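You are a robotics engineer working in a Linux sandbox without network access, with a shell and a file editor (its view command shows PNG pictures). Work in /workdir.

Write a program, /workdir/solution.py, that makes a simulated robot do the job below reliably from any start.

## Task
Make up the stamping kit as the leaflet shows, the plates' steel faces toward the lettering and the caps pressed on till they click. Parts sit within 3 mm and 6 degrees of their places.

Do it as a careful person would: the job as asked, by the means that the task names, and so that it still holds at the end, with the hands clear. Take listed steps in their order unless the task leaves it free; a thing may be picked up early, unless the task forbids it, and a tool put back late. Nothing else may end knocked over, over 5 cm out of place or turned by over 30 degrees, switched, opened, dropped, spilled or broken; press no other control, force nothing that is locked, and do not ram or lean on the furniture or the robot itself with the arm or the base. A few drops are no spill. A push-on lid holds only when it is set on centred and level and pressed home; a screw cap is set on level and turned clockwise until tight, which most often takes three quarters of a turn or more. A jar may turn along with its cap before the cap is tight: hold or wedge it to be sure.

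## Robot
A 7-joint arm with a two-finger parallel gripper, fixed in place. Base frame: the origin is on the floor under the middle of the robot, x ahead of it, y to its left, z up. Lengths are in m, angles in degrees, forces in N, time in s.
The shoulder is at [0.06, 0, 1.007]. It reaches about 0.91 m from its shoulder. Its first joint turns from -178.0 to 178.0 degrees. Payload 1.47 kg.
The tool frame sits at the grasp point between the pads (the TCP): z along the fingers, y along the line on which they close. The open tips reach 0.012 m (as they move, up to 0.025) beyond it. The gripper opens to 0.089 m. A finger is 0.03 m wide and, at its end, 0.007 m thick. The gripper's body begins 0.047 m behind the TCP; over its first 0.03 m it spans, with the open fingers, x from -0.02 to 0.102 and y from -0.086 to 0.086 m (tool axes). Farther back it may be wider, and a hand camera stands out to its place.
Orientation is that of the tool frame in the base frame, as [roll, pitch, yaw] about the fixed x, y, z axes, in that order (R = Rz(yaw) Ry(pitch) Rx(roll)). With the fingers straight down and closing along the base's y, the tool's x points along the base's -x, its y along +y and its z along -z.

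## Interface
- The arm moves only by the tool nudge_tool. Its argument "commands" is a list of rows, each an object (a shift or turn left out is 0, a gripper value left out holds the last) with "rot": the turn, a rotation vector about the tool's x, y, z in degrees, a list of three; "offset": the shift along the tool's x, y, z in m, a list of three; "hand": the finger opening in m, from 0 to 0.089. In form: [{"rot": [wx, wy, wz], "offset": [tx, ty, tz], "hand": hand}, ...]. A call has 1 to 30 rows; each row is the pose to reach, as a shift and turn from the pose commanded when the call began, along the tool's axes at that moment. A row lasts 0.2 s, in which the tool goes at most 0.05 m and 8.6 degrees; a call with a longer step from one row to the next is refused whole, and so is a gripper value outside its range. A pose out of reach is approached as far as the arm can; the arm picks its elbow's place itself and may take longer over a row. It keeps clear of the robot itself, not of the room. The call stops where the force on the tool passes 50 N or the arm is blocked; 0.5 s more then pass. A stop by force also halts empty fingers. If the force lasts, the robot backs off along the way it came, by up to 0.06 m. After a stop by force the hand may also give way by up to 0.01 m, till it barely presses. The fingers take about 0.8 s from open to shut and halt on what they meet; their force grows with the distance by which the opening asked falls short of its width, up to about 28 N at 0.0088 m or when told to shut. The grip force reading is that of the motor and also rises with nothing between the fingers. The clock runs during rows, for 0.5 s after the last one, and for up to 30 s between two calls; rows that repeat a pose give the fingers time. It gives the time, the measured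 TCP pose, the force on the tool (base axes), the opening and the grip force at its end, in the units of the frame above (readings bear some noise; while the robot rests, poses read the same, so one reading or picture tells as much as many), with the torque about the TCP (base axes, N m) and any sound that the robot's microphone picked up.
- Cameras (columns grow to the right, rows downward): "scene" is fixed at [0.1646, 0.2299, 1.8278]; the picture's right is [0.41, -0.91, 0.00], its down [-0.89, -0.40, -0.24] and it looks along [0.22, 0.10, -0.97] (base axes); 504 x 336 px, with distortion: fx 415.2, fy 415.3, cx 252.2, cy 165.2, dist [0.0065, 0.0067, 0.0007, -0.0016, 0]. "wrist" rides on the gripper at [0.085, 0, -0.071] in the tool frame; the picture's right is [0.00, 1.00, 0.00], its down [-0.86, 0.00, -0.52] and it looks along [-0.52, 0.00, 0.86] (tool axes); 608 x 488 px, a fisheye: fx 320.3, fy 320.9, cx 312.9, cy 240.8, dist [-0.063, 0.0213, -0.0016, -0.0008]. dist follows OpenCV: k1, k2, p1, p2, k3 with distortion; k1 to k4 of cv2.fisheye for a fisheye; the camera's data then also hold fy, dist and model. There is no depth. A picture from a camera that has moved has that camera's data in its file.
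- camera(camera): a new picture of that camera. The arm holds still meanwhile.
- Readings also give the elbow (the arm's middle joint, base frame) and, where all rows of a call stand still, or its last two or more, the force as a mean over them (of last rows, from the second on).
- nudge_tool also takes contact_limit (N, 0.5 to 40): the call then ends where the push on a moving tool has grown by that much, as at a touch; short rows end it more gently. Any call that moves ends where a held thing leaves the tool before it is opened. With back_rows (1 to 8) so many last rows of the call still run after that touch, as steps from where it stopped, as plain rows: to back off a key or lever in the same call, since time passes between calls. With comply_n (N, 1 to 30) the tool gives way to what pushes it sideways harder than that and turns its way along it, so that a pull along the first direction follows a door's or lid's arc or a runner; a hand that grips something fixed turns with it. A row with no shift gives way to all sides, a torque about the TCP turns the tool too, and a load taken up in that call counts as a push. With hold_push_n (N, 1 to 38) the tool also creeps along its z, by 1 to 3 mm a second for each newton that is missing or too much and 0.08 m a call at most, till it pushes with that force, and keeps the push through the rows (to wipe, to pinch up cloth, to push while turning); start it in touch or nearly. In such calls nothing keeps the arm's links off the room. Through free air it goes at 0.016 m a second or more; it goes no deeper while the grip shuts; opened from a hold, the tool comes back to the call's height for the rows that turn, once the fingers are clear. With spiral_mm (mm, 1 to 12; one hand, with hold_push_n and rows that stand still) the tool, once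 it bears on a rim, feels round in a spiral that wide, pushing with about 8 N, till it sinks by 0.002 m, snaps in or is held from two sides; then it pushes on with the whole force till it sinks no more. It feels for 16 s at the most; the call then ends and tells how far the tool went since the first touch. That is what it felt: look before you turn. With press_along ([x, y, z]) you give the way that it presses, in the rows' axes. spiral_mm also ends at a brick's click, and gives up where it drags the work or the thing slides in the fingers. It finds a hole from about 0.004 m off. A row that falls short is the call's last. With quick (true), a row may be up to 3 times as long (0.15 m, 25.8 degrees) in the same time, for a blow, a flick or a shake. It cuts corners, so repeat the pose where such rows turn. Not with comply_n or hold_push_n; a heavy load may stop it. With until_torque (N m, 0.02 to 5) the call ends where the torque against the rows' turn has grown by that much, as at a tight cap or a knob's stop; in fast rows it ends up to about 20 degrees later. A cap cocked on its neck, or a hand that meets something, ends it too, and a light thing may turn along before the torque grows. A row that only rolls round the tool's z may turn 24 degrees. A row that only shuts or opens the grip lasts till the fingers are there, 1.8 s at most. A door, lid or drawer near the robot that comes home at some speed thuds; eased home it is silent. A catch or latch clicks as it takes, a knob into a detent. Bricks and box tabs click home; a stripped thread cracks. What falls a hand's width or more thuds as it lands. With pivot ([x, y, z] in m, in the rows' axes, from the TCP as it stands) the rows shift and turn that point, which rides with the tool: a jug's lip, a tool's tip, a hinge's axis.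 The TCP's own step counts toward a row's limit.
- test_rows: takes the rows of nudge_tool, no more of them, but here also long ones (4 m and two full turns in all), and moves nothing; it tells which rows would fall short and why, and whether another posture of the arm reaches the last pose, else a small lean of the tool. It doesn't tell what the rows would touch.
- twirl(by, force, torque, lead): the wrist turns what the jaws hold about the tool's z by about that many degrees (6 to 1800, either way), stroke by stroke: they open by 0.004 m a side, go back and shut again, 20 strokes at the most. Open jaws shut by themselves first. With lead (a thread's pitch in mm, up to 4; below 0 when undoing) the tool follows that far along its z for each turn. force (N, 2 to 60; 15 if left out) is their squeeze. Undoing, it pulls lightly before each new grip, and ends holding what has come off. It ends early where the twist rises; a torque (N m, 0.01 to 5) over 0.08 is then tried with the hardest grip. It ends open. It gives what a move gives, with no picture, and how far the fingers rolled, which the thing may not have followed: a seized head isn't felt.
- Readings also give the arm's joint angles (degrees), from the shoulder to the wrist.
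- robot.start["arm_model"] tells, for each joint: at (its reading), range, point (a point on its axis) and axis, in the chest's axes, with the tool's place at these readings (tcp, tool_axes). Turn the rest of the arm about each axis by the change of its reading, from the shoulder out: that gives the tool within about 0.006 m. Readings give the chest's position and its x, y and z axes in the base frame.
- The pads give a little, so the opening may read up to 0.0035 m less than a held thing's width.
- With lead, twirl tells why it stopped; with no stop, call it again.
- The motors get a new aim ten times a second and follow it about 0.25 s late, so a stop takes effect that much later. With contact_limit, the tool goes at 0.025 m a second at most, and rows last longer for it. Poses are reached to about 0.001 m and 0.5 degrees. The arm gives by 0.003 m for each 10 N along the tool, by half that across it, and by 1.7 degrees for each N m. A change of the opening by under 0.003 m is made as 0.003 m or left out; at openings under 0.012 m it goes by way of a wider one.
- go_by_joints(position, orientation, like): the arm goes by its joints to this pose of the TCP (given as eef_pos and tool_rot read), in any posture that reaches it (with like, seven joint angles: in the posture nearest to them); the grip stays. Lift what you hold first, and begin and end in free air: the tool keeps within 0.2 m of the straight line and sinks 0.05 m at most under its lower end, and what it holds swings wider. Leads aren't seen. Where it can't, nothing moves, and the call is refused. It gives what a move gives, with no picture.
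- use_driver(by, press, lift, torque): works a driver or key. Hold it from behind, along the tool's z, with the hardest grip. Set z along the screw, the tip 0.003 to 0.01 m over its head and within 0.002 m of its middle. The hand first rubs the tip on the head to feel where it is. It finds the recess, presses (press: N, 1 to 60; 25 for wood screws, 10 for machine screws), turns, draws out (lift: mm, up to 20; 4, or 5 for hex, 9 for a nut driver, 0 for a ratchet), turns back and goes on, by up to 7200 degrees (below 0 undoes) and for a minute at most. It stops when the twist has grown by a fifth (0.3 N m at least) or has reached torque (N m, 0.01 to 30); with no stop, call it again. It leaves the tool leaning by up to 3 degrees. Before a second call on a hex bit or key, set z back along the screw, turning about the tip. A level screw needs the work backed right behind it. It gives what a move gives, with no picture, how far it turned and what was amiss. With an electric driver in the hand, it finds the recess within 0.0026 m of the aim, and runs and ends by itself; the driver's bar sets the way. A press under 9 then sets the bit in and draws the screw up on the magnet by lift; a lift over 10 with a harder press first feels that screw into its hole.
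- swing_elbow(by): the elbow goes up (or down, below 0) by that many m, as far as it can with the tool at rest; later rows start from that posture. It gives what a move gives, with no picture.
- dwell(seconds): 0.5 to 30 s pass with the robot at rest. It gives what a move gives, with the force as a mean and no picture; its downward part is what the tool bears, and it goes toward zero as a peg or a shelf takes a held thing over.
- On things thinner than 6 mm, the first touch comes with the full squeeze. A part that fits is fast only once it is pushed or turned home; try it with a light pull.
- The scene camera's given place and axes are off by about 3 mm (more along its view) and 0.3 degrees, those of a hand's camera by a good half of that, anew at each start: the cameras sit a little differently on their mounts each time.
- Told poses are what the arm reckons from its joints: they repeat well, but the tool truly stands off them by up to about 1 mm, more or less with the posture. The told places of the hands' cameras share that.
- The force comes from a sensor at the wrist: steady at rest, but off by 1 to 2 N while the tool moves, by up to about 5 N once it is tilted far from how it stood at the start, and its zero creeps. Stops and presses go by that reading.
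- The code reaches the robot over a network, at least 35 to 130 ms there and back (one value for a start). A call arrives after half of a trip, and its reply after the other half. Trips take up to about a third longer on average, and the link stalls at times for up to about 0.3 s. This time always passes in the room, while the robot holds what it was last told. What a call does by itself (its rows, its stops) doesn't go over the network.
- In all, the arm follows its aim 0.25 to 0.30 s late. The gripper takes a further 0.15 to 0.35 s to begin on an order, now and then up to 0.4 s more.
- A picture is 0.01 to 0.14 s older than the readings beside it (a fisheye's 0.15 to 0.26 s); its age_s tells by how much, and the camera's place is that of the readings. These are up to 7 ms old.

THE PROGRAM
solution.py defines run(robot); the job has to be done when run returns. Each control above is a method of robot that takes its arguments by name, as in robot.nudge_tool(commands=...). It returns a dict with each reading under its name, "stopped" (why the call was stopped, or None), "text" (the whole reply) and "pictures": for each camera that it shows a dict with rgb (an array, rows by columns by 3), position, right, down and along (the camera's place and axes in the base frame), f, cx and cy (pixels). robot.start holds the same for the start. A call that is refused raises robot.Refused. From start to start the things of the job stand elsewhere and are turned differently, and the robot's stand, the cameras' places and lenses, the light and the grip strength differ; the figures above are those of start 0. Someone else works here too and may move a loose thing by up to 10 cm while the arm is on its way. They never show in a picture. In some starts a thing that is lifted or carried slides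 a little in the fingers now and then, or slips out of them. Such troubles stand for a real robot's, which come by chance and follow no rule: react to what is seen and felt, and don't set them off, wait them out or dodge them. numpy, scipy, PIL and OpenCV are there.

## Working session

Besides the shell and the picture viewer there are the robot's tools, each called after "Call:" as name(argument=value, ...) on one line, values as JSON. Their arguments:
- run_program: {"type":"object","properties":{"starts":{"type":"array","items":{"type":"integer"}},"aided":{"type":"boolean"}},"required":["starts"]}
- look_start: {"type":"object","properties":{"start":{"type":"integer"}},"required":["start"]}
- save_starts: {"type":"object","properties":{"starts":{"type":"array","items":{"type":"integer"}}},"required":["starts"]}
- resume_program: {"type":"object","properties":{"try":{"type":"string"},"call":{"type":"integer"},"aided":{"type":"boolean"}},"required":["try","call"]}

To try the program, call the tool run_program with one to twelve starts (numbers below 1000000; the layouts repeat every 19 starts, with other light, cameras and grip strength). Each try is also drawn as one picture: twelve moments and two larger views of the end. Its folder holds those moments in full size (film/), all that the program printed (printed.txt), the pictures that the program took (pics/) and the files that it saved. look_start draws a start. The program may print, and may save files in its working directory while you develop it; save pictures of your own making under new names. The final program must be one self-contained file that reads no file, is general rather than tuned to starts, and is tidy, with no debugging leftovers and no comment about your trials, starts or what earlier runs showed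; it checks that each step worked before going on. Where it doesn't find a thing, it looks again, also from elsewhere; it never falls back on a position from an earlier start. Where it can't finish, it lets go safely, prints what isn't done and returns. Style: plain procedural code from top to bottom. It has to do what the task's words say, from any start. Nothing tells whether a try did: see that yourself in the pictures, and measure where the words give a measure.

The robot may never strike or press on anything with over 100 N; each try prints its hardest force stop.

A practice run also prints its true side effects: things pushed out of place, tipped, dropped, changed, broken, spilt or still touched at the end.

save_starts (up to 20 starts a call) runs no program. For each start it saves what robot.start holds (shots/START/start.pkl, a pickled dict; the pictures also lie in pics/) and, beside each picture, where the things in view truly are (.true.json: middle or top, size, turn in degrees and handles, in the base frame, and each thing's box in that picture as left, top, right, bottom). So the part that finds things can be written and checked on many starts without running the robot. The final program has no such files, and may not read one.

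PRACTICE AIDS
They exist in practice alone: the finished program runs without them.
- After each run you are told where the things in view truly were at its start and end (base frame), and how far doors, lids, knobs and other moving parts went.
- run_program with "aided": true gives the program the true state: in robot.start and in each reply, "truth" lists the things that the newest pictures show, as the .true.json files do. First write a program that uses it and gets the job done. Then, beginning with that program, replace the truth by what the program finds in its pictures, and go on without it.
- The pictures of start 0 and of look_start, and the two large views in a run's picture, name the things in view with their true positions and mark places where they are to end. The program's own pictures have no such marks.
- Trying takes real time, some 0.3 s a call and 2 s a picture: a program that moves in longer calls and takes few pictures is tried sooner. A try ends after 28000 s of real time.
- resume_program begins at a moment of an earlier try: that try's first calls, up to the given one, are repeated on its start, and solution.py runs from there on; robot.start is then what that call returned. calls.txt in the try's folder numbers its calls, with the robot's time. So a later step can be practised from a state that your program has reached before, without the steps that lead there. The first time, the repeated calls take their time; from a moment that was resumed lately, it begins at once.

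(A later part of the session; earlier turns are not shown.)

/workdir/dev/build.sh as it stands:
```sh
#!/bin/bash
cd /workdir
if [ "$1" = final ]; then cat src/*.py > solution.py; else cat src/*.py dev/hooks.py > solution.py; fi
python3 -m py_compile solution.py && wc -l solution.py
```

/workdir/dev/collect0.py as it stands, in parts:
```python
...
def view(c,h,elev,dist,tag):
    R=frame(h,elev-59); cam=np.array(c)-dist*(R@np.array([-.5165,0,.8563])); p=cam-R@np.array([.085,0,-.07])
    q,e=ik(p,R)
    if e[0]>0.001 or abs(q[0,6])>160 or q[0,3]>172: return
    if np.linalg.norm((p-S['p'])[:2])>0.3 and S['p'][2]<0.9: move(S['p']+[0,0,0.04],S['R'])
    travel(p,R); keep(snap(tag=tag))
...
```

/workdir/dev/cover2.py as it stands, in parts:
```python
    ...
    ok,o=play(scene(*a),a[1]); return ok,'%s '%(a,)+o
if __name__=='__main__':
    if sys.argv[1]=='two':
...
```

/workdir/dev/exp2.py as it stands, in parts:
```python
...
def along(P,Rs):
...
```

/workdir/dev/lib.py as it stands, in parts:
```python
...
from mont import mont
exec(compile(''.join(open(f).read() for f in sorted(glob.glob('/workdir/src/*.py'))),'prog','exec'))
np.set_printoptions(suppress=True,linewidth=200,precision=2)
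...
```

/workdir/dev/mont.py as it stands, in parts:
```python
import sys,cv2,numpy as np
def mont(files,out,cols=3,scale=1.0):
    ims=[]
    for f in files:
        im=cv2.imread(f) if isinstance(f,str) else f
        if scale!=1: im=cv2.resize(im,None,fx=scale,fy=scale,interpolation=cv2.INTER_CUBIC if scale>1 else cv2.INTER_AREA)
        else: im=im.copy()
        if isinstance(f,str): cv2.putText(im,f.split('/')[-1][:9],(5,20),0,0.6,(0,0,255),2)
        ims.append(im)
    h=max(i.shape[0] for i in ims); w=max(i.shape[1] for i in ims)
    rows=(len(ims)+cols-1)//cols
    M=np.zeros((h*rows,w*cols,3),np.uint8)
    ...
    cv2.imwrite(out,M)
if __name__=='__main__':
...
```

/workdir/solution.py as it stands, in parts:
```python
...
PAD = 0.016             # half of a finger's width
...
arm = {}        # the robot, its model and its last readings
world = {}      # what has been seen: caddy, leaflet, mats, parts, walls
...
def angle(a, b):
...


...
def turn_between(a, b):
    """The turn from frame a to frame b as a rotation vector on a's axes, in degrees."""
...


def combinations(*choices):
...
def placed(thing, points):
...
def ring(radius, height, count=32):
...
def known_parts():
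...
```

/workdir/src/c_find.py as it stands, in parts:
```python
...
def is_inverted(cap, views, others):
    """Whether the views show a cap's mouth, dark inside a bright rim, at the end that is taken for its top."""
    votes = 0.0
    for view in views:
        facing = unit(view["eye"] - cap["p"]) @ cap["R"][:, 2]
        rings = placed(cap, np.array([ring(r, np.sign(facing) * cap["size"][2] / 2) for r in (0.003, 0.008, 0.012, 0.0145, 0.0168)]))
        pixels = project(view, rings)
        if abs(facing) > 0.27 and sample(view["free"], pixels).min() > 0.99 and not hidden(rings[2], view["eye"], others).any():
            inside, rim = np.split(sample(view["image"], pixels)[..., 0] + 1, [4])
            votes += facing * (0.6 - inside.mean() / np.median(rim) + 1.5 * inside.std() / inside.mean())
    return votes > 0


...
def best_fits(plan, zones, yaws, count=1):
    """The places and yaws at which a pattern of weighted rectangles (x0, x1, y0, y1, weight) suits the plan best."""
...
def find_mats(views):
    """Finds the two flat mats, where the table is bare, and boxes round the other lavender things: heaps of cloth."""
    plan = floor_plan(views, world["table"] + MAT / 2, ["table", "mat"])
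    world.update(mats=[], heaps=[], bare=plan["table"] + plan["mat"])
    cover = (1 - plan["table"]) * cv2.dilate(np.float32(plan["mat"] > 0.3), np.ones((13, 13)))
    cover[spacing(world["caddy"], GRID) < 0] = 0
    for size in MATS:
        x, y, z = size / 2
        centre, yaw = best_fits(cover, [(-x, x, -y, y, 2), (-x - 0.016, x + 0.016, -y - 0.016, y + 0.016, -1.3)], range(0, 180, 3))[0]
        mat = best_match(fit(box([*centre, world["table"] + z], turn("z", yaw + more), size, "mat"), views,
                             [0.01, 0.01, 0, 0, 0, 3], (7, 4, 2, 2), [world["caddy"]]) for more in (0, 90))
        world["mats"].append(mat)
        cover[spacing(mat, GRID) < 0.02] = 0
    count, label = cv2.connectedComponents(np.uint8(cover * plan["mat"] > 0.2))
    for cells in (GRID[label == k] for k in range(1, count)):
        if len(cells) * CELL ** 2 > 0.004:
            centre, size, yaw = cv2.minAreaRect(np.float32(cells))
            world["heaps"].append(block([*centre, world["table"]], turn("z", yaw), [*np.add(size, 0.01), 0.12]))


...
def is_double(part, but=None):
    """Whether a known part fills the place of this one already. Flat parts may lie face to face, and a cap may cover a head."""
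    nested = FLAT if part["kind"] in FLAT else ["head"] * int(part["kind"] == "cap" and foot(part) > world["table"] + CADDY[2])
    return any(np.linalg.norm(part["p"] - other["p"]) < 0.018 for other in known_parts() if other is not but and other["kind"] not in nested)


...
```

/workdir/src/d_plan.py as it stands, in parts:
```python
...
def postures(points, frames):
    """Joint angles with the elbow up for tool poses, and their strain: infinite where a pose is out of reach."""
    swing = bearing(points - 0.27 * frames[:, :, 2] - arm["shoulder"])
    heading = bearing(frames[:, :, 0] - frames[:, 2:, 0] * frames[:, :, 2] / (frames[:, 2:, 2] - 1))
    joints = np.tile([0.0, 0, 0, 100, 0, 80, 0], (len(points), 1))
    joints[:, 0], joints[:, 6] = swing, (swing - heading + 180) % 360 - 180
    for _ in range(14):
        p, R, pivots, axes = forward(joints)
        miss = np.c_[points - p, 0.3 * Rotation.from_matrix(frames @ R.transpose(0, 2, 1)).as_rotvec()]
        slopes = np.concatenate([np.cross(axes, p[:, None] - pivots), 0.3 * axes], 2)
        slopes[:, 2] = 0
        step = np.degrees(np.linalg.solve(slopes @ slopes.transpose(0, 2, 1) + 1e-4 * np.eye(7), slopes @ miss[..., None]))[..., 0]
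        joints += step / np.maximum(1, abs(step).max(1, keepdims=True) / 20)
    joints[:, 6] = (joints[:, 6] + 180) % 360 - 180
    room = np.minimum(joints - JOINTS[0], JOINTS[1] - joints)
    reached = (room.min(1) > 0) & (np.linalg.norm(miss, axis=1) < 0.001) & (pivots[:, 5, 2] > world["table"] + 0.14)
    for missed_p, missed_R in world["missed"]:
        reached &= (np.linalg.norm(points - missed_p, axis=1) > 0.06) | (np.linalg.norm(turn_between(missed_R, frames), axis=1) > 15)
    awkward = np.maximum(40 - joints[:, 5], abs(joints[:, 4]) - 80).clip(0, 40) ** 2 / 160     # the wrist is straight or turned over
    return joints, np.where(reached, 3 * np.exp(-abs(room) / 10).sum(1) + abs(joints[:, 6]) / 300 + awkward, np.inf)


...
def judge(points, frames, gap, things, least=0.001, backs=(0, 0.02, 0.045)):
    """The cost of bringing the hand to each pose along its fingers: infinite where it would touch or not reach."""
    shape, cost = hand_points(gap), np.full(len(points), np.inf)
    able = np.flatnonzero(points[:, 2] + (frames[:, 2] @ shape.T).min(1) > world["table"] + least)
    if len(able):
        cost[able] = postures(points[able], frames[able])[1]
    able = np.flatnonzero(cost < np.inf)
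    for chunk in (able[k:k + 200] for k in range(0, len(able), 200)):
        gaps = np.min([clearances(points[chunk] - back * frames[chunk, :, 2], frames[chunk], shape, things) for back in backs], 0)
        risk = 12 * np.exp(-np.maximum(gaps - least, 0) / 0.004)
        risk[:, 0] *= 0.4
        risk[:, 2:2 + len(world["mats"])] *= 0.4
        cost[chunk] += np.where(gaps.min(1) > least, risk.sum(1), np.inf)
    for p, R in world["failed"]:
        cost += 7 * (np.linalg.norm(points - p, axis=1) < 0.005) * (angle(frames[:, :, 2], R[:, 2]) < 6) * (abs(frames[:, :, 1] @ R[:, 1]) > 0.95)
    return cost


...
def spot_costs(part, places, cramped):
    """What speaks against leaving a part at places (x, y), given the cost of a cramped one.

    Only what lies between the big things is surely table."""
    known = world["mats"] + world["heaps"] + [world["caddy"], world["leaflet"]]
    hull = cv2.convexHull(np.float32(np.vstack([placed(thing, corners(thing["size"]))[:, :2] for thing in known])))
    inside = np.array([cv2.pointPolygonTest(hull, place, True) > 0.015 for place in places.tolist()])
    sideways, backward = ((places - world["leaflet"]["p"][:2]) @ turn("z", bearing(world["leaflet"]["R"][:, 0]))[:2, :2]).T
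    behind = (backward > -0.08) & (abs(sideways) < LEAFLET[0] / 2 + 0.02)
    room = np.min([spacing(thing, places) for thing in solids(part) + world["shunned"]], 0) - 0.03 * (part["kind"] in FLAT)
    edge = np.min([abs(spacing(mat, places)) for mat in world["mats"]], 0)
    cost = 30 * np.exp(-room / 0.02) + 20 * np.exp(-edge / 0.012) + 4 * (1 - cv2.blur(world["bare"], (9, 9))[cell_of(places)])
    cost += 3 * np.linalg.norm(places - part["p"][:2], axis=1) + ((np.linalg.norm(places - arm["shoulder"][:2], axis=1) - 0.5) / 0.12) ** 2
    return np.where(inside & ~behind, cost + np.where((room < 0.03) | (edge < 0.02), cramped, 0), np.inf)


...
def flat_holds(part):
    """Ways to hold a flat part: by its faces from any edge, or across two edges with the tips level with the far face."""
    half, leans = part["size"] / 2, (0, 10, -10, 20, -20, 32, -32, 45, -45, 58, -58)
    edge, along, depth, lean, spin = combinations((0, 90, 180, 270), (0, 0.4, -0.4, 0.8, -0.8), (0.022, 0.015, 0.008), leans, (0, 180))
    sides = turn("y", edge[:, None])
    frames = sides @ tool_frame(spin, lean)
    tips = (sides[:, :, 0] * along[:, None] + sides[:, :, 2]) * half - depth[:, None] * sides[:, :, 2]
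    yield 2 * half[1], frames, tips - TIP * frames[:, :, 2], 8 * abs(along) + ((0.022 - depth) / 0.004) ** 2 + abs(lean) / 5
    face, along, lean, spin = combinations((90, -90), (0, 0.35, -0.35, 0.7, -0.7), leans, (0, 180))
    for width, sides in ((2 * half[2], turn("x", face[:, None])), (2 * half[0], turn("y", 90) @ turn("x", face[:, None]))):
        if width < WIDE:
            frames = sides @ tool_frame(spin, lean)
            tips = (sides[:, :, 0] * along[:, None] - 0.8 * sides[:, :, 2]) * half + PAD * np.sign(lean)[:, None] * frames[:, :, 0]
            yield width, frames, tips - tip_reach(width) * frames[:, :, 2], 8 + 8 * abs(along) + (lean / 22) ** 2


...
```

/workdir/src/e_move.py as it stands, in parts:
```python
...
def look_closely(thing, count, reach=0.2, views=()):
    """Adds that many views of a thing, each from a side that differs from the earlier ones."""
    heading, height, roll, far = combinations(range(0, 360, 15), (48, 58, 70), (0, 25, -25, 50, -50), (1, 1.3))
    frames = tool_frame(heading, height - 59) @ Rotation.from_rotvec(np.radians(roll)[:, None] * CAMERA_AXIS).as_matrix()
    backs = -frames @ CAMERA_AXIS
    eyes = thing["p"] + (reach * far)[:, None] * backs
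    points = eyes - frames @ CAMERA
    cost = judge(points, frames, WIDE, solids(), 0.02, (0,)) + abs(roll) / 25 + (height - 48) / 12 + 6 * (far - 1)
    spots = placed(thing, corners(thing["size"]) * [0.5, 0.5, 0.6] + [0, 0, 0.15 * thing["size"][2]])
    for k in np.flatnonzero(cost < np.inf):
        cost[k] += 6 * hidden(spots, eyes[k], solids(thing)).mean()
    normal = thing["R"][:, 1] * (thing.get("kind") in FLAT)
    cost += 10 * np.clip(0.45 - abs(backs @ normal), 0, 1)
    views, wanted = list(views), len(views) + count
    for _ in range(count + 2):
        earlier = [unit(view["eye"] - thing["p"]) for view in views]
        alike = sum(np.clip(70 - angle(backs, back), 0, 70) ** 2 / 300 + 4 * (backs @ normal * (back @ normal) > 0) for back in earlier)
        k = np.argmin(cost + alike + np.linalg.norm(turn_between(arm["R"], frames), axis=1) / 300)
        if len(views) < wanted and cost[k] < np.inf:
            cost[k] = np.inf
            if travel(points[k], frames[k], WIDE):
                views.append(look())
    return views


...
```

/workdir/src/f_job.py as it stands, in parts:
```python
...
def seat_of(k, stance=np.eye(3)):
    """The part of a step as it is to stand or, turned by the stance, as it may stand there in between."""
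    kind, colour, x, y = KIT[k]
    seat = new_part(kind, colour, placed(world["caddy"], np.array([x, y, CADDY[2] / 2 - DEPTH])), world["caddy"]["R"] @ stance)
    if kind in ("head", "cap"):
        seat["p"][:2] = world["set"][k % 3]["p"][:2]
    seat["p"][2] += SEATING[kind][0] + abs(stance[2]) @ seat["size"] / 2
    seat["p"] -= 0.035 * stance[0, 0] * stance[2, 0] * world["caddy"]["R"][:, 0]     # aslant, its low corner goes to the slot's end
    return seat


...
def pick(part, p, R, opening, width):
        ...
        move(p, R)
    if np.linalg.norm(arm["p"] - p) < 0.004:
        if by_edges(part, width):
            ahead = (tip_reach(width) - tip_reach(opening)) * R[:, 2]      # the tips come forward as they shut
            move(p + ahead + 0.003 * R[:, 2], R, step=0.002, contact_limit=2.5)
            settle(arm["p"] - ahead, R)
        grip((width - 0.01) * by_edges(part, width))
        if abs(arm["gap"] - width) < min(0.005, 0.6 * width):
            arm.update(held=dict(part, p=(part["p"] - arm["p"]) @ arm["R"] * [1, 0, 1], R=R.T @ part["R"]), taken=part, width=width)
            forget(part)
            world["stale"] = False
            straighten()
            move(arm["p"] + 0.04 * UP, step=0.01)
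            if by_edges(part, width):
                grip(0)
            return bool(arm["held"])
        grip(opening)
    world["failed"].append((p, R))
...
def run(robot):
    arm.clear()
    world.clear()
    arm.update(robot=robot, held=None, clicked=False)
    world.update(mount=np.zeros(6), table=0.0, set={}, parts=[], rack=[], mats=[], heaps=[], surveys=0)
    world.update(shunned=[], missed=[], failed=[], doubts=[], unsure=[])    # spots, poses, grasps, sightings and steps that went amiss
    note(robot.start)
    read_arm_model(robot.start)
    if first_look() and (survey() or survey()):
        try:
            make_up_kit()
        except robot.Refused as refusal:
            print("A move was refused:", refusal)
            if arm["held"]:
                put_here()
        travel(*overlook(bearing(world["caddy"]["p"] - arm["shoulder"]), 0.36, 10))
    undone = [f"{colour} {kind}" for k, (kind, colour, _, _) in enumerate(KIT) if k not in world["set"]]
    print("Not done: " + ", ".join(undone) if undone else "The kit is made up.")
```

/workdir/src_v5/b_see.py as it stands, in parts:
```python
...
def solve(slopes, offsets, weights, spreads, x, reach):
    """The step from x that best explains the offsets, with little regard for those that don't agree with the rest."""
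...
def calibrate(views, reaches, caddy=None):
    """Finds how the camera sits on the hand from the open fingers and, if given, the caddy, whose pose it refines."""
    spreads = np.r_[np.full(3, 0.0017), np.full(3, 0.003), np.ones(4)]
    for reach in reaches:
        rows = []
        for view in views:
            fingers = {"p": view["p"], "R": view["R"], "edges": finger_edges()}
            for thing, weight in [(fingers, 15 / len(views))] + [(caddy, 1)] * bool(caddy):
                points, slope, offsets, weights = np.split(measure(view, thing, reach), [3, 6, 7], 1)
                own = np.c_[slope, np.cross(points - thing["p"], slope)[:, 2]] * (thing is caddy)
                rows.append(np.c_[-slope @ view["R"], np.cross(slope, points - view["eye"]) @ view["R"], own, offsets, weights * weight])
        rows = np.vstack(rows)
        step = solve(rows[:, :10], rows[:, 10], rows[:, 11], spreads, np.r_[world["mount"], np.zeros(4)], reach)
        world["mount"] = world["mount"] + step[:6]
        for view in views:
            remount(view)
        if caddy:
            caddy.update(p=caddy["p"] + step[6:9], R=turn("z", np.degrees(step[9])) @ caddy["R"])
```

```bash
cd /workdir; cp -r src src_v6; cat > /tmp/e.py <<'E'
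exec(open('/workdir/dev/ed.py').read())
import re
def rep(f,old,new):
    p='/workdir/src/'+f; s=open(p).read(); assert s.count(old)==1,(f,old,s.count(old)); open(p,'w').write(s.replace(old,new))
rep('b_see.py','''                rows.append(np.c_[-slope @ view["R"], np.cross(slope, points - view["eye"]) @ view["R"], own, offsets, weights * weight])
''','''                mount = np.c_[-slope @ view["R"], np.cross(slope, points - view["eye"]) @ view["R"]]
                rows.append(np.c_[mount, own, offsets, weights * weight])
''')
rep('c_find.py','''        rings = placed(cap, np.array([ring(r, np.sign(facing) * cap["size"][2] / 2) for r in (0.003, 0.008, 0.012, 0.0145, 0.0168)]))
''','''        end = np.sign(facing) * cap["size"][2] / 2
        rings = placed(cap, np.array([ring(r, end) for r in (0.003, 0.008, 0.012, 0.0145, 0.0168)]))
''')
rep('c_find.py','''        centre, yaw = best_fits(cover, [(-x, x, -y, y, 2), (-x - 0.016, x + 0.016, -y - 0.016, y + 0.016, -1.3)], range(0, 180, 3))[0]
''','''        zones = [(-x, x, -y, y, 2), (-x - 0.016, x + 0.016, -y - 0.016, y + 0.016, -1.3)]
        centre, yaw = best_fits(cover, zones, range(0, 180, 3))[0]
''')
rep('c_find.py','''    return any(np.linalg.norm(part["p"] - other["p"]) < 0.018 for other in known_parts() if other is not but and other["kind"] not in nested)
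''','''    others = [other for other in known_parts() if other is not but and other["kind"] not in nested]
    return any(np.linalg.norm(part["p"] - other["p"]) < 0.018 for other in others)
''')
rep('d_plan.py','''        step = np.degrees(np.linalg.solve(slopes @ slopes.transpose(0, 2, 1) + 1e-4 * np.eye(7), slopes @ miss[..., None]))[..., 0]
''','''        normal = slopes @ slopes.transpose(0, 2, 1) + 1e-4 * np.eye(7)
        step = np.degrees(np.linalg.solve(normal, slopes @ miss[..., None]))[..., 0]
''')
rep('d_plan.py','''        reached &= (np.linalg.norm(points - missed_p, axis=1) > 0.06) | (np.linalg.norm(turn_between(missed_R, frames), axis=1) > 15)
    awkward = np.maximum(40 - joints[:, 5], abs(joints[:, 4]) - 80).clip(0, 40) ** 2 / 160     # the wrist is straight or turned over
''','''        turned = np.linalg.norm(turn_between(missed_R, frames), axis=1) > 15
        reached &= turned | (np.linalg.norm(points - missed_p, axis=1) > 0.06)
    awkward = np.maximum(40 - joints[:, 5], abs(joints[:, 4]) - 80).clip(0, 40) ** 2 / 160     # wrist straight or turned over
''')
rep('d_plan.py','''        cost += 7 * (np.linalg.norm(points - p, axis=1) < 0.005) * (angle(frames[:, :, 2], R[:, 2]) < 6) * (abs(frames[:, :, 1] @ R[:, 1]) > 0.95)
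''','''        alike = (angle(frames[:, :, 2], R[:, 2]) < 6) & (abs(frames[:, :, 1] @ R[:, 1]) > 0.95)
        cost += 7 * alike * (np.linalg.norm(points - p, axis=1) < 0.005)
''')
rep('d_plan.py','''    cost += 3 * np.linalg.norm(places - part["p"][:2], axis=1) + ((np.linalg.norm(places - arm["shoulder"][:2], axis=1) - 0.5) / 0.12) ** 2
''','''    reach = np.linalg.norm(places - arm["shoulder"][:2], axis=1)
    cost += 3 * np.linalg.norm(places - part["p"][:2], axis=1) + ((reach - 0.5) / 0.12) ** 2
''')
rep('d_plan.py','''    edge, along, depth, lean, spin = combinations((0, 90, 180, 270), (0, 0.4, -0.4, 0.8, -0.8), (0.022, 0.015, 0.008), leans, (0, 180))
''','''    edge, along, depth, lean, spin = combinations((0, 90, 180, 270), (0, 0.4, -0.4, 0.8, -0.8), (0.022, 0.015, 0.008),
                                                  leans, (0, 180))
''')
rep('d_plan.py','''            tips = (sides[:, :, 0] * along[:, None] - 0.8 * sides[:, :, 2]) * half + PAD * np.sign(lean)[:, None] * frames[:, :, 0]
''','''            tips = (sides[:, :, 0] * along[:, None] - 0.8 * sides[:, :, 2]) * half
            tips += PAD * np.sign(lean)[:, None] * frames[:, :, 0]
''')
rep('e_move.py','''        alike = sum(np.clip(70 - angle(backs, back), 0, 70) ** 2 / 300 + 4 * (backs @ normal * (back @ normal) > 0) for back in earlier)
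''','''        alike = sum(np.clip(70 - angle(backs, back), 0, 70) ** 2 / 300 + 4 * (backs @ normal * (back @ normal) > 0)
                    for back in earlier)
''')
rep('f_job.py','''     # aslant, its low corner goes to the slot's end''','''     # aslant: low corner to the slot's end''')
rep('f_job.py','''            arm.update(held=dict(part, p=(part["p"] - arm["p"]) @ arm["R"] * [1, 0, 1], R=R.T @ part["R"]), taken=part, width=width)
''','''            held = dict(part, p=(part["p"] - arm["p"]) @ arm["R"] * [1, 0, 1], R=R.T @ part["R"])
            arm.update(held=held, taken=part, width=width)
''')
rep('f_job.py','''    world.update(shunned=[], missed=[], failed=[], doubts=[], unsure=[])    # spots, poses, grasps, sightings and steps that went amiss
''','''    # Spots, poses, grasps, sightings and steps that go amiss are remembered, so that the next attempt differs.
    world.update(shunned=[], missed=[], failed=[], doubts=[], unsure=[])
''')
E
python3 /tmp/e.py; dev/build.sh final;  awk 'length>130{print FILENAME":"FNR": "length}' src/*.py; cp solution.py final_v1.py
```

```text
1662 solution.py
```

Call:
run_program(starts=[210,211,212,213,214,215])

```text
start 210: the program ran to its end; ended at 1393 s after 783 calls; force stops 0; side effects: none; picture: runs/030_start210/film.png
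truly, at the start (base frame, m): stamping caddy middle [0.413, -0.195, 0.755], turned 115.0 degrees; teal stamper barrel middle [0.542, -0.48, 0.768], turned -90.0 degrees; silicone head middle [0.418, -0.42, 0.761], turned -90.0 degrees; purple stamper barrel middle [0.569, -0.615, 0.757], turned 0.0 degrees; silicone head middle [0.333, -0.482, 0.753], turned 169.0 degrees; pink stamper barrel middle [0.542, -0.42, 0.768], turned -90.0 degrees; silicone head middle [0.39, -0.554, 0.761], turned -57.0 degrees; white mini polish middle [0.374, 0.039, 0.777], turned -40.0 degrees; gold mini polish middle [0.301, 0.181, 0.753], turned -86.0 degrees; red mini polish middle [0.449, 0.042, 0.777], turned 33.0 degrees; green mini polish middle [0.395, 0.114, 0.777], turned -86.0 degrees; blue backed plate middle [0.513, 0.099, 0.785], turned -86.0 degrees; yellow backed plate middle [0.581, 0.103, 0.785], turned -86.0 degrees; red backed plate middle [0.547, 0.101, 0.785], turned -86.0 degrees; plain scraper middle [0.479, 0.097, 0.773], turned -86.0 degrees; stamper cap middle [0.481, -0.401, 0.762], turned -86.0 degrees
truly, at the end (base frame, m): stamping caddy middle [0.413, -0.195, 0.755], turned 115.0 degrees; purple stamper barrel middle [0.344, -0.146, 0.774], turned 44.0 degrees; pink stamper barrel middle [0.323, -0.1, 0.774], turned -117.0 degrees; white mini polish middle [0.449, -0.174, 0.783], turned -68.0 degrees; gold mini polish middle [0.432, -0.137, 0.783], turned -164.0 degrees; red mini polish middle [0.415, -0.099, 0.783], turned -55.0 degrees; green mini polish middle [0.398, -0.063, 0.783], turned -175.0 degrees; blue backed plate middle [0.39, -0.288, 0.791], turned 115.0 degrees; yellow backed plate middle [0.419, -0.275, 0.791], turned 115.0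 degrees; red backed plate middle [0.449, -0.261, 0.791], turned 115.0 degrees; plain scraper middle [0.493, -0.257, 0.779], turned 115.0 degrees; stamper cap middle [0.323, -0.1, 0.8], turned -103.0 degrees; stamper cap middle [0.344, -0.146, 0.8], turned -109.0 degrees; stamper cap middle [0.366, -0.191, 0.8], turned -78.0 degrees; parts board middle [0.481, 0.097, 0.751], turned -86.0 degrees; stamping kit leaflet middle [0.747, -0.198, 0.873], turned -97.0 degrees
The kit is made up.

start 211: the program ran to its end; ended at 1544 s after 843 calls; force stops 0; side effects: none; picture: runs/030_start211/film.png
truly, at the start (base frame, m): stamping caddy middle [0.453, 0.312, 0.755], turned 2.0 degrees; teal stamper barrel middle [0.723, 0.185, 0.768], turned -45.0 degrees; silicone head middle [0.593, 0.14, 0.761], turned -45.0 degrees; purple stamper barrel middle [0.827, 0.101, 0.757], turned 44.0 degrees; silicone head middle [0.605, 0.081, 0.761], turned 78.0 degrees; pink stamper barrel middle [0.666, 0.235, 0.768], turned 128.0 degrees; silicone head middle [0.677, 0.055, 0.761], turned -45.0 degrees; white mini polish middle [0.307, 0.458, 0.777], turned -133.0 degrees; gold mini polish middle [0.16, 0.407, 0.753], turned 132.0 degrees; red mini polish middle [0.412, 0.468, 0.753], turned 41.0 degrees; green mini polish middle [0.199, 0.501, 0.777], turned -45.0 degrees; blue backed plate middle [0.298, 0.567, 0.785], turned -45.0 degrees; yellow backed plate middle [0.346, 0.615, 0.785], turned -45.0 degrees; red backed plate middle [0.322, 0.591, 0.785], turned -45.0 degrees; plain scraper middle [0.274, 0.543, 0.773], turned -45.0 degrees; stamper cap middle [0.623, 0.186, 0.762], turned -124.0 degrees
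truly, at the end (base frame, m): stamping caddy middle [0.453, 0.312, 0.755], turned 2.0 degrees; teal stamper barrel middle [0.476, 0.355, 0.774], turned -5.0 degrees; purple stamper barrel middle [0.526, 0.357, 0.774], turned 100.0 degrees; pink stamper barrel middle [0.575, 0.359, 0.774], turned 108.0 degrees; white mini polish middle [0.46, 0.271, 0.783], turned -163.0 degrees; gold mini polish middle [0.5, 0.272, 0.783], turned 36.0 degrees; red mini polish middle [0.541, 0.274, 0.783], turned 147.0 degrees; green mini polish middle [0.582, 0.276, 0.783], turned -116.0 degrees; blue backed plate middle [0.376, 0.368, 0.791], turned 2.0 degrees; yellow backed plate middle [0.377, 0.338, 0.791], turned 2.0 degrees; red backed plate middle [0.38, 0.306, 0.791], turned 3.0 degrees; plain scraper middle [0.366, 0.262, 0.779], turned 2.0 degrees; stamper cap middle [0.575, 0.359, 0.8], turned 175.0 degrees; stamper cap middle [0.526, 0.357, 0.8], turned -98.0 degrees; stamper cap middle [0.476, 0.355, 0.8], turned -36.0 degrees
The kit is made up.

start 212: the program ran to its end; ended at 1193 s after 693 calls; force stops 0; side effects: none; picture: runs/030_start212/film.png
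truly, at the start (base frame, m): stamping caddy middle [0.448, -0.115, 0.755], turned 32.0 degrees; teal stamper barrel middle [0.56, -0.389, 0.768], turned -49.0 degrees; silicone head middle [0.418, -0.32, 0.761], turned -90.0 degrees; purple stamper barrel middle [0.578, -0.471, 0.768], turned 86.0 degrees; silicone head middle [0.386, -0.39, 0.761], turned 107.0 degrees; pink stamper barrel middle [0.542, -0.32, 0.768], turned -90.0 degrees; silicone head middle [0.383, -0.449, 0.761], turned -94.0 degrees; white mini polish middle [0.489, 0.047, 0.753], turned 3.0 degrees; gold mini polish middle [0.372, 0.272, 0.777], turned 105.0 degrees; red mini polish middle [0.412, 0.15, 0.777], turned 86.0 degrees; green mini polish middle [0.403, 0.21, 0.777], turned -87.0 degrees; blue backed plate middle [0.521, 0.194, 0.785], turned -87.0 degrees; yellow backed plate middle [0.589, 0.198, 0.785], turned -87.0 degrees; red backed plate middle [0.555, 0.196, 0.785], turned -87.0 degrees; plain scraper middle [0.488, 0.192, 0.773], turned -87.0 degrees; stamper cap middle [0.48, -0.32, 0.762], turned -90.0 degrees
truly, at the end (base frame, m): stamping caddy middle [0.449, -0.115, 0.755], turned 32.0 degrees; purple stamper barrel middle [0.489, -0.04, 0.774], turned 135.0 degrees; pink stamper barrel middle [0.531, -0.014, 0.774], turned -41.0 degrees; white mini polish middle [0.475, -0.148, 0.783], turned 134.0 degrees; gold mini polish middle [0.51, -0.126, 0.783], turned 104.0 degrees; red mini polish middle [0.544, -0.104, 0.783], turned 65.0 degrees; green mini polish middle [0.578, -0.083, 0.783], turned -88.0 degrees; blue backed plate middle [0.353, -0.104, 0.791], turned 32.0 degrees; yellow backed plate middle [0.37, -0.131, 0.791], turned 32.0 degrees;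 red backed plate middle [0.389, -0.16, 0.791], turned 32.0 degrees; plain scraper middle [0.397, -0.202, 0.779], turned 32.0 degrees; stamper cap middle [0.489, -0.04, 0.8], turned -20.0 degrees; stamper cap middle [0.447, -0.067, 0.8], turned 18.0 degrees; stamper cap middle [0.531, -0.014, 0.8], turned 38.0 degrees; stamping kit leaflet middle [0.761, -0.075, 0.873], turned -93.0 degrees; parts board middle [0.48, -0.38, 0.744], turned -90.0 degrees
The kit is made up.

start 213: the program ran to its end; ended at 2045 s after 1030 calls; force stops 0; side effects: none; picture: runs/030_start213/film.png
truly, at the start (base frame, m): stamping caddy middle [0.549, 0.215, 0.755], turned -44.0 degrees; teal stamper barrel middle [0.793, 0.044, 0.768], turned -45.0 degrees; silicone head middle [0.62, 0.046, 0.753], turned -132.0 degrees; purple stamper barrel middle [0.844, -0.019, 0.768], turned 71.0 degrees; silicone head middle [0.706, -0.044, 0.761], turned -45.0 degrees; pink stamper barrel middle [0.735, 0.107, 0.768], turned -131.0 degrees; silicone head middle [0.75, -0.106, 0.761], turned 63.0 degrees; white mini polish middle [0.36, 0.333, 0.777], turned -105.0 degrees; gold mini polish middle [0.271, 0.214, 0.753], turned 130.0 degrees; red mini polish middle [0.335, 0.294, 0.777], turned -45.0 degrees; green mini polish middle [0.27, 0.359, 0.777], turned -45.0 degrees; blue backed plate middle [0.369, 0.426, 0.785], turned -45.0 degrees; yellow backed plate middle [0.417, 0.474, 0.785], turned -45.0 degrees; red backed plate middle [0.393, 0.45, 0.785], turned -45.0 degrees; plain scraper middle [0.345, 0.402, 0.773], turned -45.0 degrees; stamper cap middle [0.672, 0.067, 0.76], turned 64.0 degrees
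truly, at the end (base frame, m): stamping caddy middle [0.549, 0.216, 0.755], turned -44.0 degrees; teal stamper barrel middle [0.596, 0.23, 0.774], turned -62.0 degrees; silicone head middle [0.525, 0.298, 0.783], turned -32.0 degrees; purple stamper barrel middle [0.632, 0.194, 0.774], turned 25.0 degrees; pink stamper barrel middle [0.668, 0.16, 0.774], turned -178.0 degrees; white mini polish middle [0.524, 0.182, 0.783], turned -132.0 degrees; gold mini polish middle [0.554, 0.154, 0.783], turned -24.0 degrees; red mini polish middle [0.583, 0.125, 0.783], turned -131.0 degrees; green mini polish middle [0.613, 0.098, 0.783], turned -151.0 degrees; blue backed plate middle [0.537, 0.31, 0.791], turned -43.0 degrees; yellow backed plate middle [0.514, 0.288, 0.791], turned -44.0 degrees; red backed plate middle [0.492, 0.264, 0.791], turned -44.0 degrees; plain scraper middle [0.452, 0.244, 0.779], turned -43.0 degrees; stamper cap middle [0.672, 0.067, 0.76], turned 63.0 degrees; stamper cap middle [0.632, 0.194, 0.8], turned 52.0 degrees; stamper cap middle [0.596, 0.23, 0.8], turned 100.0 degrees
Not done: rose head, white cap

start 214: the program ran to its end; ended at 1354 s after 789 calls; force stops 0; side effects: none; picture: runs/030_start214/film.png
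truly, at the start (base frame, m): stamping caddy middle [0.462, 0.325, 0.755], turned -126.0 degrees; teal stamper barrel middle [0.758, 0.15, 0.768], turned -45.0 degrees; silicone head middle [0.584, 0.033, 0.753], turned -129.0 degrees; purple stamper barrel middle [0.862, 0.1, 0.764], turned -32.0 degrees; silicone head middle [0.668, 0.038, 0.761], turned -78.0 degrees; pink stamper barrel middle [0.715, 0.223, 0.768], turned -134.0 degrees; silicone head middle [0.713, 0.02, 0.761], turned -45.0 degrees; white mini polish middle [0.282, 0.422, 0.777], turned -43.0 degrees; gold mini polish middle [0.187, 0.483, 0.777], turned 163.0 degrees; red mini polish middle [0.321, 0.458, 0.777], turned 47.0 degrees; green mini polish middle [0.248, 0.454, 0.777], turned -43.0 degrees; blue backed plate middle [0.345, 0.523, 0.785], turned -43.0 degrees; yellow backed plate middle [0.392, 0.573, 0.785], turned -43.0 degrees; red backed plate middle [0.368, 0.548, 0.785], turned -43.0 degrees; plain scraper middle [0.322, 0.499, 0.773], turned -43.0 degrees; stamper cap middle [0.644, 0.155, 0.762], turned 49.0 degrees
truly, at the end (base frame, m): stamping caddy middle [0.462, 0.325, 0.755], turned -126.0 degrees; teal stamper barrel middle [0.482, 0.281, 0.774], turned -44.0 degrees; white mini polish middle [0.426, 0.347, 0.783], turned -132.0 degrees; gold mini polish middle [0.402, 0.313, 0.783], turned 144.0 degrees; red mini polish middle [0.378, 0.28, 0.783], turned 59.0 degrees; green mini polish middle [0.353, 0.246, 0.783], turned -52.0 degrees; blue backed plate middle [0.554, 0.35, 0.791], turned -126.0 degrees; yellow backed plate middle [0.529, 0.369, 0.791], turned -126.0 degrees; red backed plate middle [0.503, 0.388, 0.791], turned -126.0 degrees; plain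 scraper middle [0.477, 0.424, 0.779], turned -126.0 degrees; stamper cap middle [0.482, 0.281, 0.8], turned 90.0 degrees; stamper cap middle [0.453, 0.241, 0.8], turned -151.0 degrees; stamper cap middle [0.423, 0.199, 0.8], turned -119.0 degrees; parts board middle [0.323, 0.5, 0.751], turned -43.0 degrees
The kit is made up.

start 215: the program ran to its end; ended at 1206 s after 703 calls; force stops 0; side effects: none; picture: runs/030_start215/film.png
truly, at the start (base frame, m): stamping caddy middle [0.407, -0.14, 0.755], turned 117.0 degrees; teal stamper barrel middle [0.512, -0.424, 0.768], turned -94.0 degrees; silicone head middle [0.301, -0.386, 0.754], turned -81.0 degrees; purple stamper barrel middle [0.51, -0.479, 0.768], turned 97.0 degrees; silicone head middle [0.368, -0.43, 0.761], turned -90.0 degrees; pink stamper barrel middle [0.492, -0.37, 0.768], turned -90.0 degrees; silicone head middle [0.375, -0.496, 0.761], turned -128.0 degrees; white mini polish middle [0.322, 0.087, 0.777], turned -111.0 degrees; gold mini polish middle [0.249, 0.221, 0.754], turned -88.0 degrees; red mini polish middle [0.39, 0.081, 0.777], turned 11.0 degrees; green mini polish middle [0.345, 0.163, 0.777], turned -90.0 degrees; blue backed plate middle [0.462, 0.14, 0.785], turned -90.0 degrees; yellow backed plate middle [0.53, 0.14, 0.785], turned -90.0 degrees; red backed plate middle [0.496, 0.14, 0.785], turned -90.0 degrees; plain scraper middle [0.428, 0.14, 0.773], turned -90.0 degrees; stamper cap middle [0.432, -0.359, 0.762], turned 77.0 degrees
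truly, at the end (base frame, m): stamping caddy middle [0.407, -0.14, 0.755], turned 117.0 degrees; teal stamper barrel middle [0.359, -0.137, 0.774], turned -40.0 degrees; purple stamper barrel middle [0.336, -0.093, 0.774], turned 81.0 degrees; pink stamper barrel middle [0.313, -0.049, 0.774], turned -116.0 degrees; white mini polish middle [0.443, -0.118, 0.783], turned -147.0 degrees; gold mini polish middle [0.424, -0.081, 0.783], turned 175.0 degrees; red mini polish middle [0.405, -0.045, 0.783], turned -66.0 degrees; green mini polish middle [0.386, -0.009, 0.783], turned 174.0 degrees; blue backed plate middle [0.388, -0.234, 0.791], turned 117.0 degrees; yellow backed plate middle [0.417, -0.219, 0.791], turned 117.0 degrees; red backed plate middle [0.445, -0.205, 0.791], turned 117.0 degrees; plain scraper middle [0.489, -0.199, 0.779], turned 117.0 degrees; stamper cap middle [0.313, -0.049, 0.8], turned 62.0 degrees; stamper cap middle [0.336, -0.093, 0.8], turned -96.0 degrees; stamper cap middle [0.359, -0.137, 0.8], turned -77.0 degrees; stamping kit leaflet middle [0.709, -0.082, 0.873], turned -92.0 degrees
The kit is made up.
```

View /workdir/runs/030_start213/film.png

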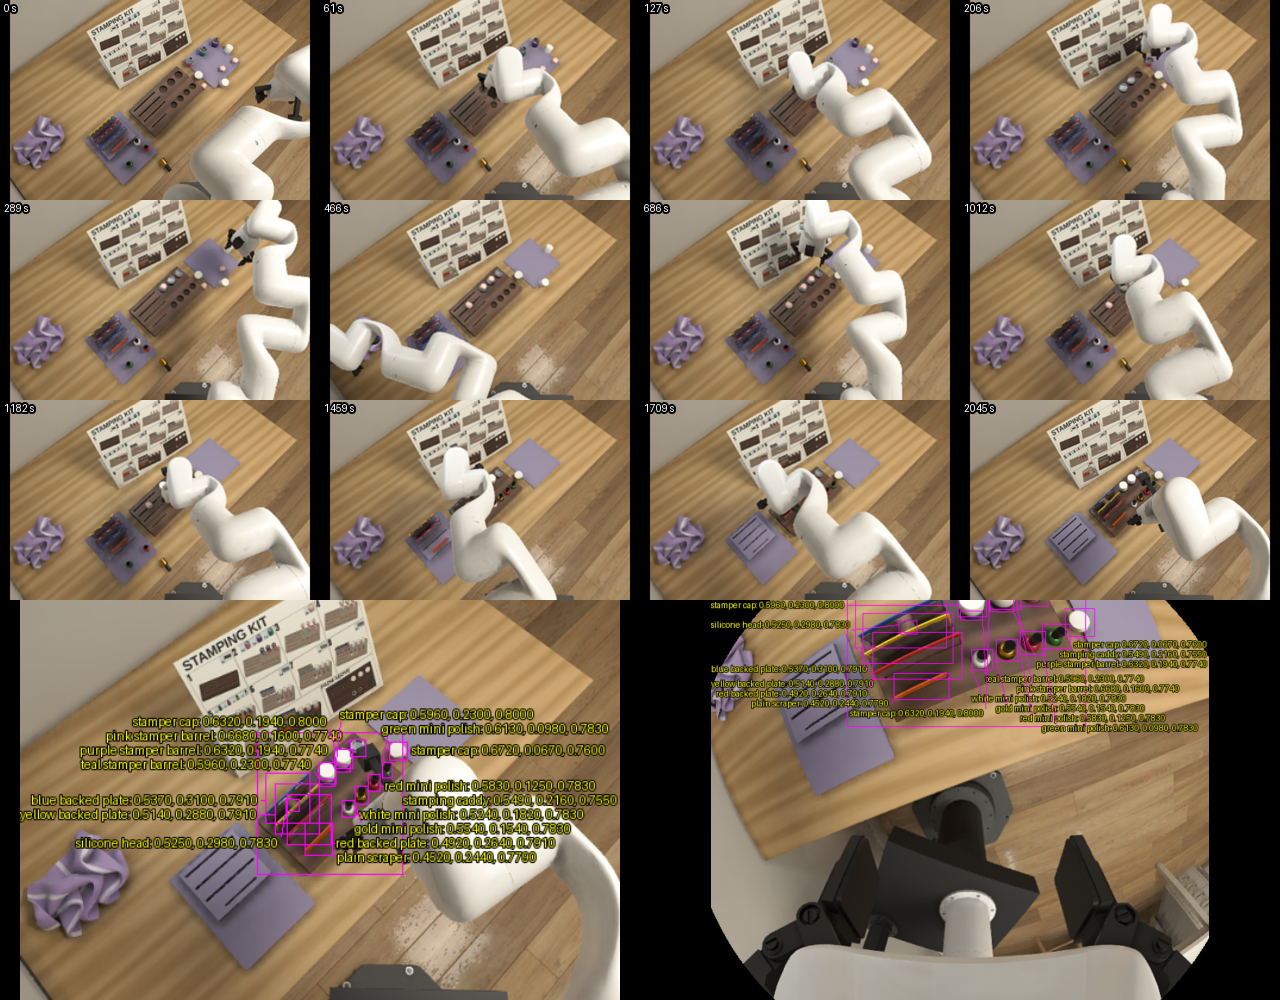

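```bash
cd /workdir/runs/030_start213; ls; ls pics | wc -l; ls pics | head -5; head -5 calls.txt; grep -n -i "left the tool\|thud\|stopp" calls.txt | head -40
```

```text
calls.txt
film
film.png
pics
printed.txt
solution.py
420
000_scene.json
000_scene.png
000_wrist.json
000_wrist.png
006_wrist.json
1 0.8 s nudge_tool
2 1.8 s nudge_tool
3 5.2 s go_by_joints
4 6.2 s nudge_tool
5 6.3 s camera
```

```bash
cd /workdir; dev/build.sh; echo "DEV['cap']=900" >> solution.py; cat dev/pics.py dev/tr.sh; cat dev/lib.py
```

```text
1799 solution.py
exec(open('/workdir/dev/lib.py').read())
def pics(run,times,crop=(30,400,90,530),z=.8):
    L=pickle.load(open('/workdir/runs/%s/log.pkl'%run,'rb')); R=[r for c,r in L if c!='world']; out=[]
    for t in times:
        r=min(R,key=lambda r:abs(r['t']-t)); im=r['pictures']['wrist']['rgb'][crop[0]:crop[1],crop[2]:crop[3],::-1].copy(); cv2.putText(im,'%s %.0f'%(run[9:],r['t']),(5,20),0,.6,(0,255,0),2); out.append(cv2.resize(im,None,fx=z,fy=z,interpolation=cv2.INTER_AREA))
    return out
ims=[]
for a in sys.argv[1:]:
    run,ts=a.split(':'); ims+=pics(glob.glob('/workdir/runs/'+run)[0].split('/')[-1],[float(t) for t in ts.split(',')])
ims+=[ims[0]*0]*(-len(ims)%4); cv2.imwrite('/tmp/a.png',np.vstack([np.hstack(ims[i:i+4]) for i in range(0,len(ims),4)]))
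#!/bin/bash
# tr.sh run_glob awk_range
cut -c1-${W:-175} /workdir/runs/$1/trace.txt | sed -E 's/ +/ /g; s/0\.0419+6?/0.042/; s/mean force: \[[^]]*\]//; s/the tool went since the first touch/went/; s/true tilt/tt/g' | awk "$2"
import sys,glob,pickle,time; sys.path.insert(0,'/workdir/dev')
from mont import mont
exec(compile(''.join(open(f).read() for f in sorted(glob.glob('/workdir/src/*.py'))),'prog','exec'))
np.set_printoptions(suppress=True,linewidth=200,precision=2)
def logs(pat='00[78]_*',only=None):
    for d in sorted(glob.glob('/workdir/runs/'+pat),key=lambda d:int(d.split('start')[1])):
        s=int(d.split('start')[1])
        if only and s not in only: continue
        L=pickle.load(open(d+'/log.pkl','rb')); world.clear()
        r=L[0][1]; world['mount'],m=calibrate(mk(r)); yield s,L[:-2],L[-2][1]
def mk(r):
    v=new_view(r['pictures']['wrist'],*r['tcp'],r['gap']); v['rgb']=r['pictures']['wrist']['rgb']; return v
PAL={'table':(200,160,100),'mat':(170,150,220),'caddy':(110,60,30),'black':(0,0,0),'grey':(120,120,120),'white':(255,255,255),'rose':(255,170,170),'pink':(255,0,160),'teal':(0,200,200),'purple':(120,0,200),'red':(255,0,0),'green':(0,200,0),'gold':(255,255,0),'blue':(0,0,255),'orange':(255,120,0)}
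def labels(v):
    im=sum(v['is'][k][...,None]/255*np.array(c) for k,c in PAL.items())
    return np.clip(im*(.5+.5/255*v['free'][...,None]),0,255).astype(np.uint8)[...,::-1].copy()
def draw(v,things,centre=None,half=60,z=3,base=None):
    im=v['rgb'][...,::-1] if base is None else base
    c=project(v,centre).round() if centre is not None else None
    if c is None: o=np.zeros(2); im=cv2.resize(im,None,fx=z,fy=z,interpolation=cv2.INTER_CUBIC)
    else:
        o=c-half; im=cv2.warpAffine(im,np.float32([[z,0,(-o[0]+.5)*z-.5],[0,z,(-o[1]+.5)*z-.5]]),(2*half*z,2*half*z),flags=cv2.INTER_CUBIC)
    for t in things:
        if 'sections' not in t and 'edges' not in t: t=dict(t,sections=[(corners(t['size']),'x')])
        for P,_,_ in outline(v,t):
            for u in (project(v,P)-o+.5)*z-.5: cv2.circle(im,(int(round(u[0])),int(round(u[1]))),1,(0,255,0),-1)
    return im
NAMES={'silicone head':('head','rose'),'stamper cap':('cap','white'),'plain scraper':('scraper','orange'),'yellow backed plate':('plate','gold')}
def kc(t):
    n=t['name']; return NAMES.get(n) or (n.split()[-1],n.split()[0])
def truepart(t): return new_part(*kc(t),t['centre'],turn('z',t['yaw']))
def runlogs(pat,only=None):
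    """new-style logs: yields start, entries"""
    for d in sorted(glob.glob('/workdir/runs/'+pat),key=lambda d:int(d.split('start')[1])):
        s=int(d.split('start')[1])
        if only and s not in only: continue
        L=pickle.load(open(d+'/log.pkl','rb')); world.clear(); arm.clear()
        st=pickle.load(open('/workdir/shots/%d/start.pkl'%(s%19),'rb')); read_arm_model(st); arm.update(held=None,gap=WIDE)
        world.update(table=0.74, set={}, parts=[], rack=[], mats=[], heaps=[], doubts=[], failed=[], missed=[], unsure=[], shunned=[], surveys=0)
        yield s,L
def tcaddy(r): return [t for t in r['truth'] if 'caddy' in t['name']][0]
def true_near(T,part):
    c=[t for t in T if kc(t)==(part['kind'],part['colour'])]
    return min(c,key=lambda t:np.linalg.norm(part['p']-t['centre'])) if c else None
```

Call:
run_program(starts=[213], aided=true)

```text
start 213: the program ran to its end; ended at 904 s after 500 calls; force stops 0; side effects: none; picture: runs/031_start213/film.png
truly, at the start (base frame, m): stamping caddy middle [0.549, 0.215, 0.755], turned -44.0 degrees; teal stamper barrel middle [0.793, 0.044, 0.768], turned -45.0 degrees; silicone head middle [0.62, 0.046, 0.753], turned -132.0 degrees; purple stamper barrel middle [0.844, -0.019, 0.768], turned 71.0 degrees; silicone head middle [0.706, -0.044, 0.761], turned -45.0 degrees; pink stamper barrel middle [0.735, 0.107, 0.768], turned -131.0 degrees; silicone head middle [0.75, -0.106, 0.761], turned 63.0 degrees; white mini polish middle [0.36, 0.333, 0.777], turned -105.0 degrees; gold mini polish middle [0.271, 0.214, 0.753], turned 130.0 degrees; red mini polish middle [0.335, 0.294, 0.777], turned -45.0 degrees; green mini polish middle [0.27, 0.359, 0.777], turned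 -45.0 degrees; blue backed plate middle [0.369, 0.426, 0.785], turned -45.0 degrees; yellow backed plate middle [0.417, 0.474, 0.785], turned -45.0 degrees; red backed plate middle [0.393, 0.45, 0.785], turned -45.0 degrees; plain scraper middle [0.345, 0.402, 0.773], turned -45.0 degrees; stamper cap middle [0.672, 0.067, 0.76], turned 64.0 degrees
truly, at the end (base frame, m): stamping caddy middle [0.549, 0.215, 0.755], turned -44.0 degrees; teal stamper barrel middle [0.596, 0.23, 0.774], turned -72.0 degrees; purple stamper barrel middle [0.632, 0.195, 0.774], turned 28.0 degrees; pink stamper barrel middle [0.669, 0.16, 0.774], turned -178.0 degrees; white mini polish middle [0.36, 0.333, 0.777], turned -105.0 degrees; gold mini polish middle [0.271, 0.214, 0.753], turned 130.0 degrees; red mini polish middle [0.335, 0.294, 0.777], turned -45.0 degrees; green mini polish middle [0.27, 0.359, 0.777], turned -45.0 degrees; blue backed plate middle [0.369, 0.426, 0.785], turned -45.0 degrees; yellow backed plate middle [0.417, 0.474, 0.785], turned -45.0 degrees; red backed plate middle [0.393, 0.45, 0.785], turned -45.0 degrees; plain scraper middle [0.345, 0.402, 0.773], turned -45.0 degrees; stamper cap middle [0.669, 0.16, 0.8], turned 65.0 degrees; stamper cap middle [0.596, 0.23, 0.8], turned 81.0 degrees; stamper cap middle [0.632, 0.195, 0.8], turned 100.0 degrees; parts board middle [0.346, 0.403, 0.751], turned -45.0 degrees
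S17 |1 p |5 stage stage |6 stage |7 stage p |8 stage p |9
VERDICT ['9:[-222.2   -4.4   -6. ]/0/0', '10:[-244.7 -151.8  -30. ]/90/0', '11:[-295.2  -49.8   -6. ]/0/0', '12:[-428.1  -48.2   -6. ]/0/0'] worst 430.9
cpu 94 real 709 sim 904 calls 501 pics 79
```

```bash
cd /workdir/runs/030_start213; awk '$2>270 && $2<900 && ($4=="camera"){printf "%s@%d ", $1,$2}' calls.txt; echo; ls pics | grep png | tr '\n' ' ' | sed 's/_wrist.png//g' | cut -c1-900; cat pics/006_wrist.json | head -c 900; cat printed.txt; ls film
```

```text
149@272 159@282 163@289 166@296 170@305 179@317 189@327 193@332 196@338 200@349 204@364 215@385 218@389 221@392 224@396 227@400 230@404 233@407 236@411 239@421 242@427 246@438 249@467 253@480 256@487 260@498 263@501 266@505 269@509 272@513 275@516 278@520 281@523 284@533 287@539 291@550 294@577 298@591 301@600 305@610 308@614 311@618 314@621 317@625 320@629 323@632 326@636 329@645 332@651 336@662 339@687 342@693 346@704 349@711 352@715 355@719 358@723 361@726 364@730 367@733 370@737 373@747 376@753 380@764 383@792 387@802 391@815 395@825 398@829 401@833 404@836 407@840 410@844 413@847 416@851 419@860 422@867 426@877 
000_scene.png 000 006 009 013 016 020 023 027 030 034 037 041 045 050 054 060 065 072 080 085 090 095 1002 1006 1010 1013 1016 1019 1022 1025 1029 1033 1038 1041 1051 1055 1058 105 1069 1072 1077 1088 1091 116 121 126 131 141 152 156 161 166 176 186 191 194 199 208 219 223 227 231 236 248 251 254 257 261 264 267 270 274 277 281 285 289 292 297 300 303 306 309 312 315 319 322 325 329 333 337 340 345 348 351 354 357 360 363 366 370 373 377 381 384 388 391 394 397 401 404 407 410 413 416 419 424 427 431 436 440 443 446 449 452 455 458 461 465 468 472 475 480 483 487 505 508 512 521 531 548 551 555 560 578 581 585 594 605 623 626 630 639 650 654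 657 661 667 685 689 693 702 712 716 720 724 733 743 747 750 754 764 774 778 782 787 796 809 813 817 822 831 844 854 867 881 885 889 894 903 915 919 923 928 937 949 954 959 963 966 970 974 978 981 984 987 990 993 996 999 
{"position": [0.4852, 0.1137, 1.1849], "right": [0.2589, -0.9659, -0.0034], "down": [-0.955, -0.2554, -0.1514], "along": [0.1453, 0.0424, -0.9885], "f": 320.3, "cx": 312.9, "cy": 240.8, "fy": 320.9, "dist": [-0.063, 0.0213, -0.0016, -0.0008], "model": "fisheye", "age_s": 0.234}Not done: rose head, white cap
00_0s.png
01_61s.png
02_127s.png
03_206s.png
04_289s.png
05_466s.png
06_686s.png
07_1012s.png
08_1182s.png
09_1459s.png
10_1709s.png
11_2045s.png
```

```bash
cd /workdir; cat > dev/rp.py <<'E'
import sys,glob,cv2,numpy as np,os
# rp.py RUN call1,call2,.. [cols] : montage of a run's own pictures by camera call number
d=glob.glob('/workdir/runs/'+sys.argv[1])[0]
calls=[l.split() for l in open(d+'/calls.txt') if l.split()[-1]=='camera']
files=sorted(glob.glob(d+'/pics/*_wrist.png'),key=lambda f:int(os.path.basename(f).split('_')[0]))[1:]
F={int(c[0]):(f,float(c[1])) for c,f in zip(calls,files)}
if __name__=='__main__':
    ims=[]; n=int(sys.argv[3]) if len(sys.argv)>3 else 4
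    for c in map(int,sys.argv[2].split(',')):
        im=cv2.imread(F[c][0])[20:420,60:560].copy(); cv2.putText(im,'%d %.0fs'%(c,F[c][1]),(5,20),0,.6,(0,255,0),2); z=1500/n/500; ims.append(cv2.resize(im,None,fx=z,fy=z,interpolation=cv2.INTER_AREA))
    ims+=[ims[0]*0]*(-len(ims)%n); cv2.imwrite('/tmp/a.png',np.vstack([np.hstack(ims[i:i+n]) for i in range(0,len(ims),n)]))
E
python3 dev/rp.py 030_start213 193,196,200,204,215,218,239,242,246,249,253,256
```

```text
(no output)
```

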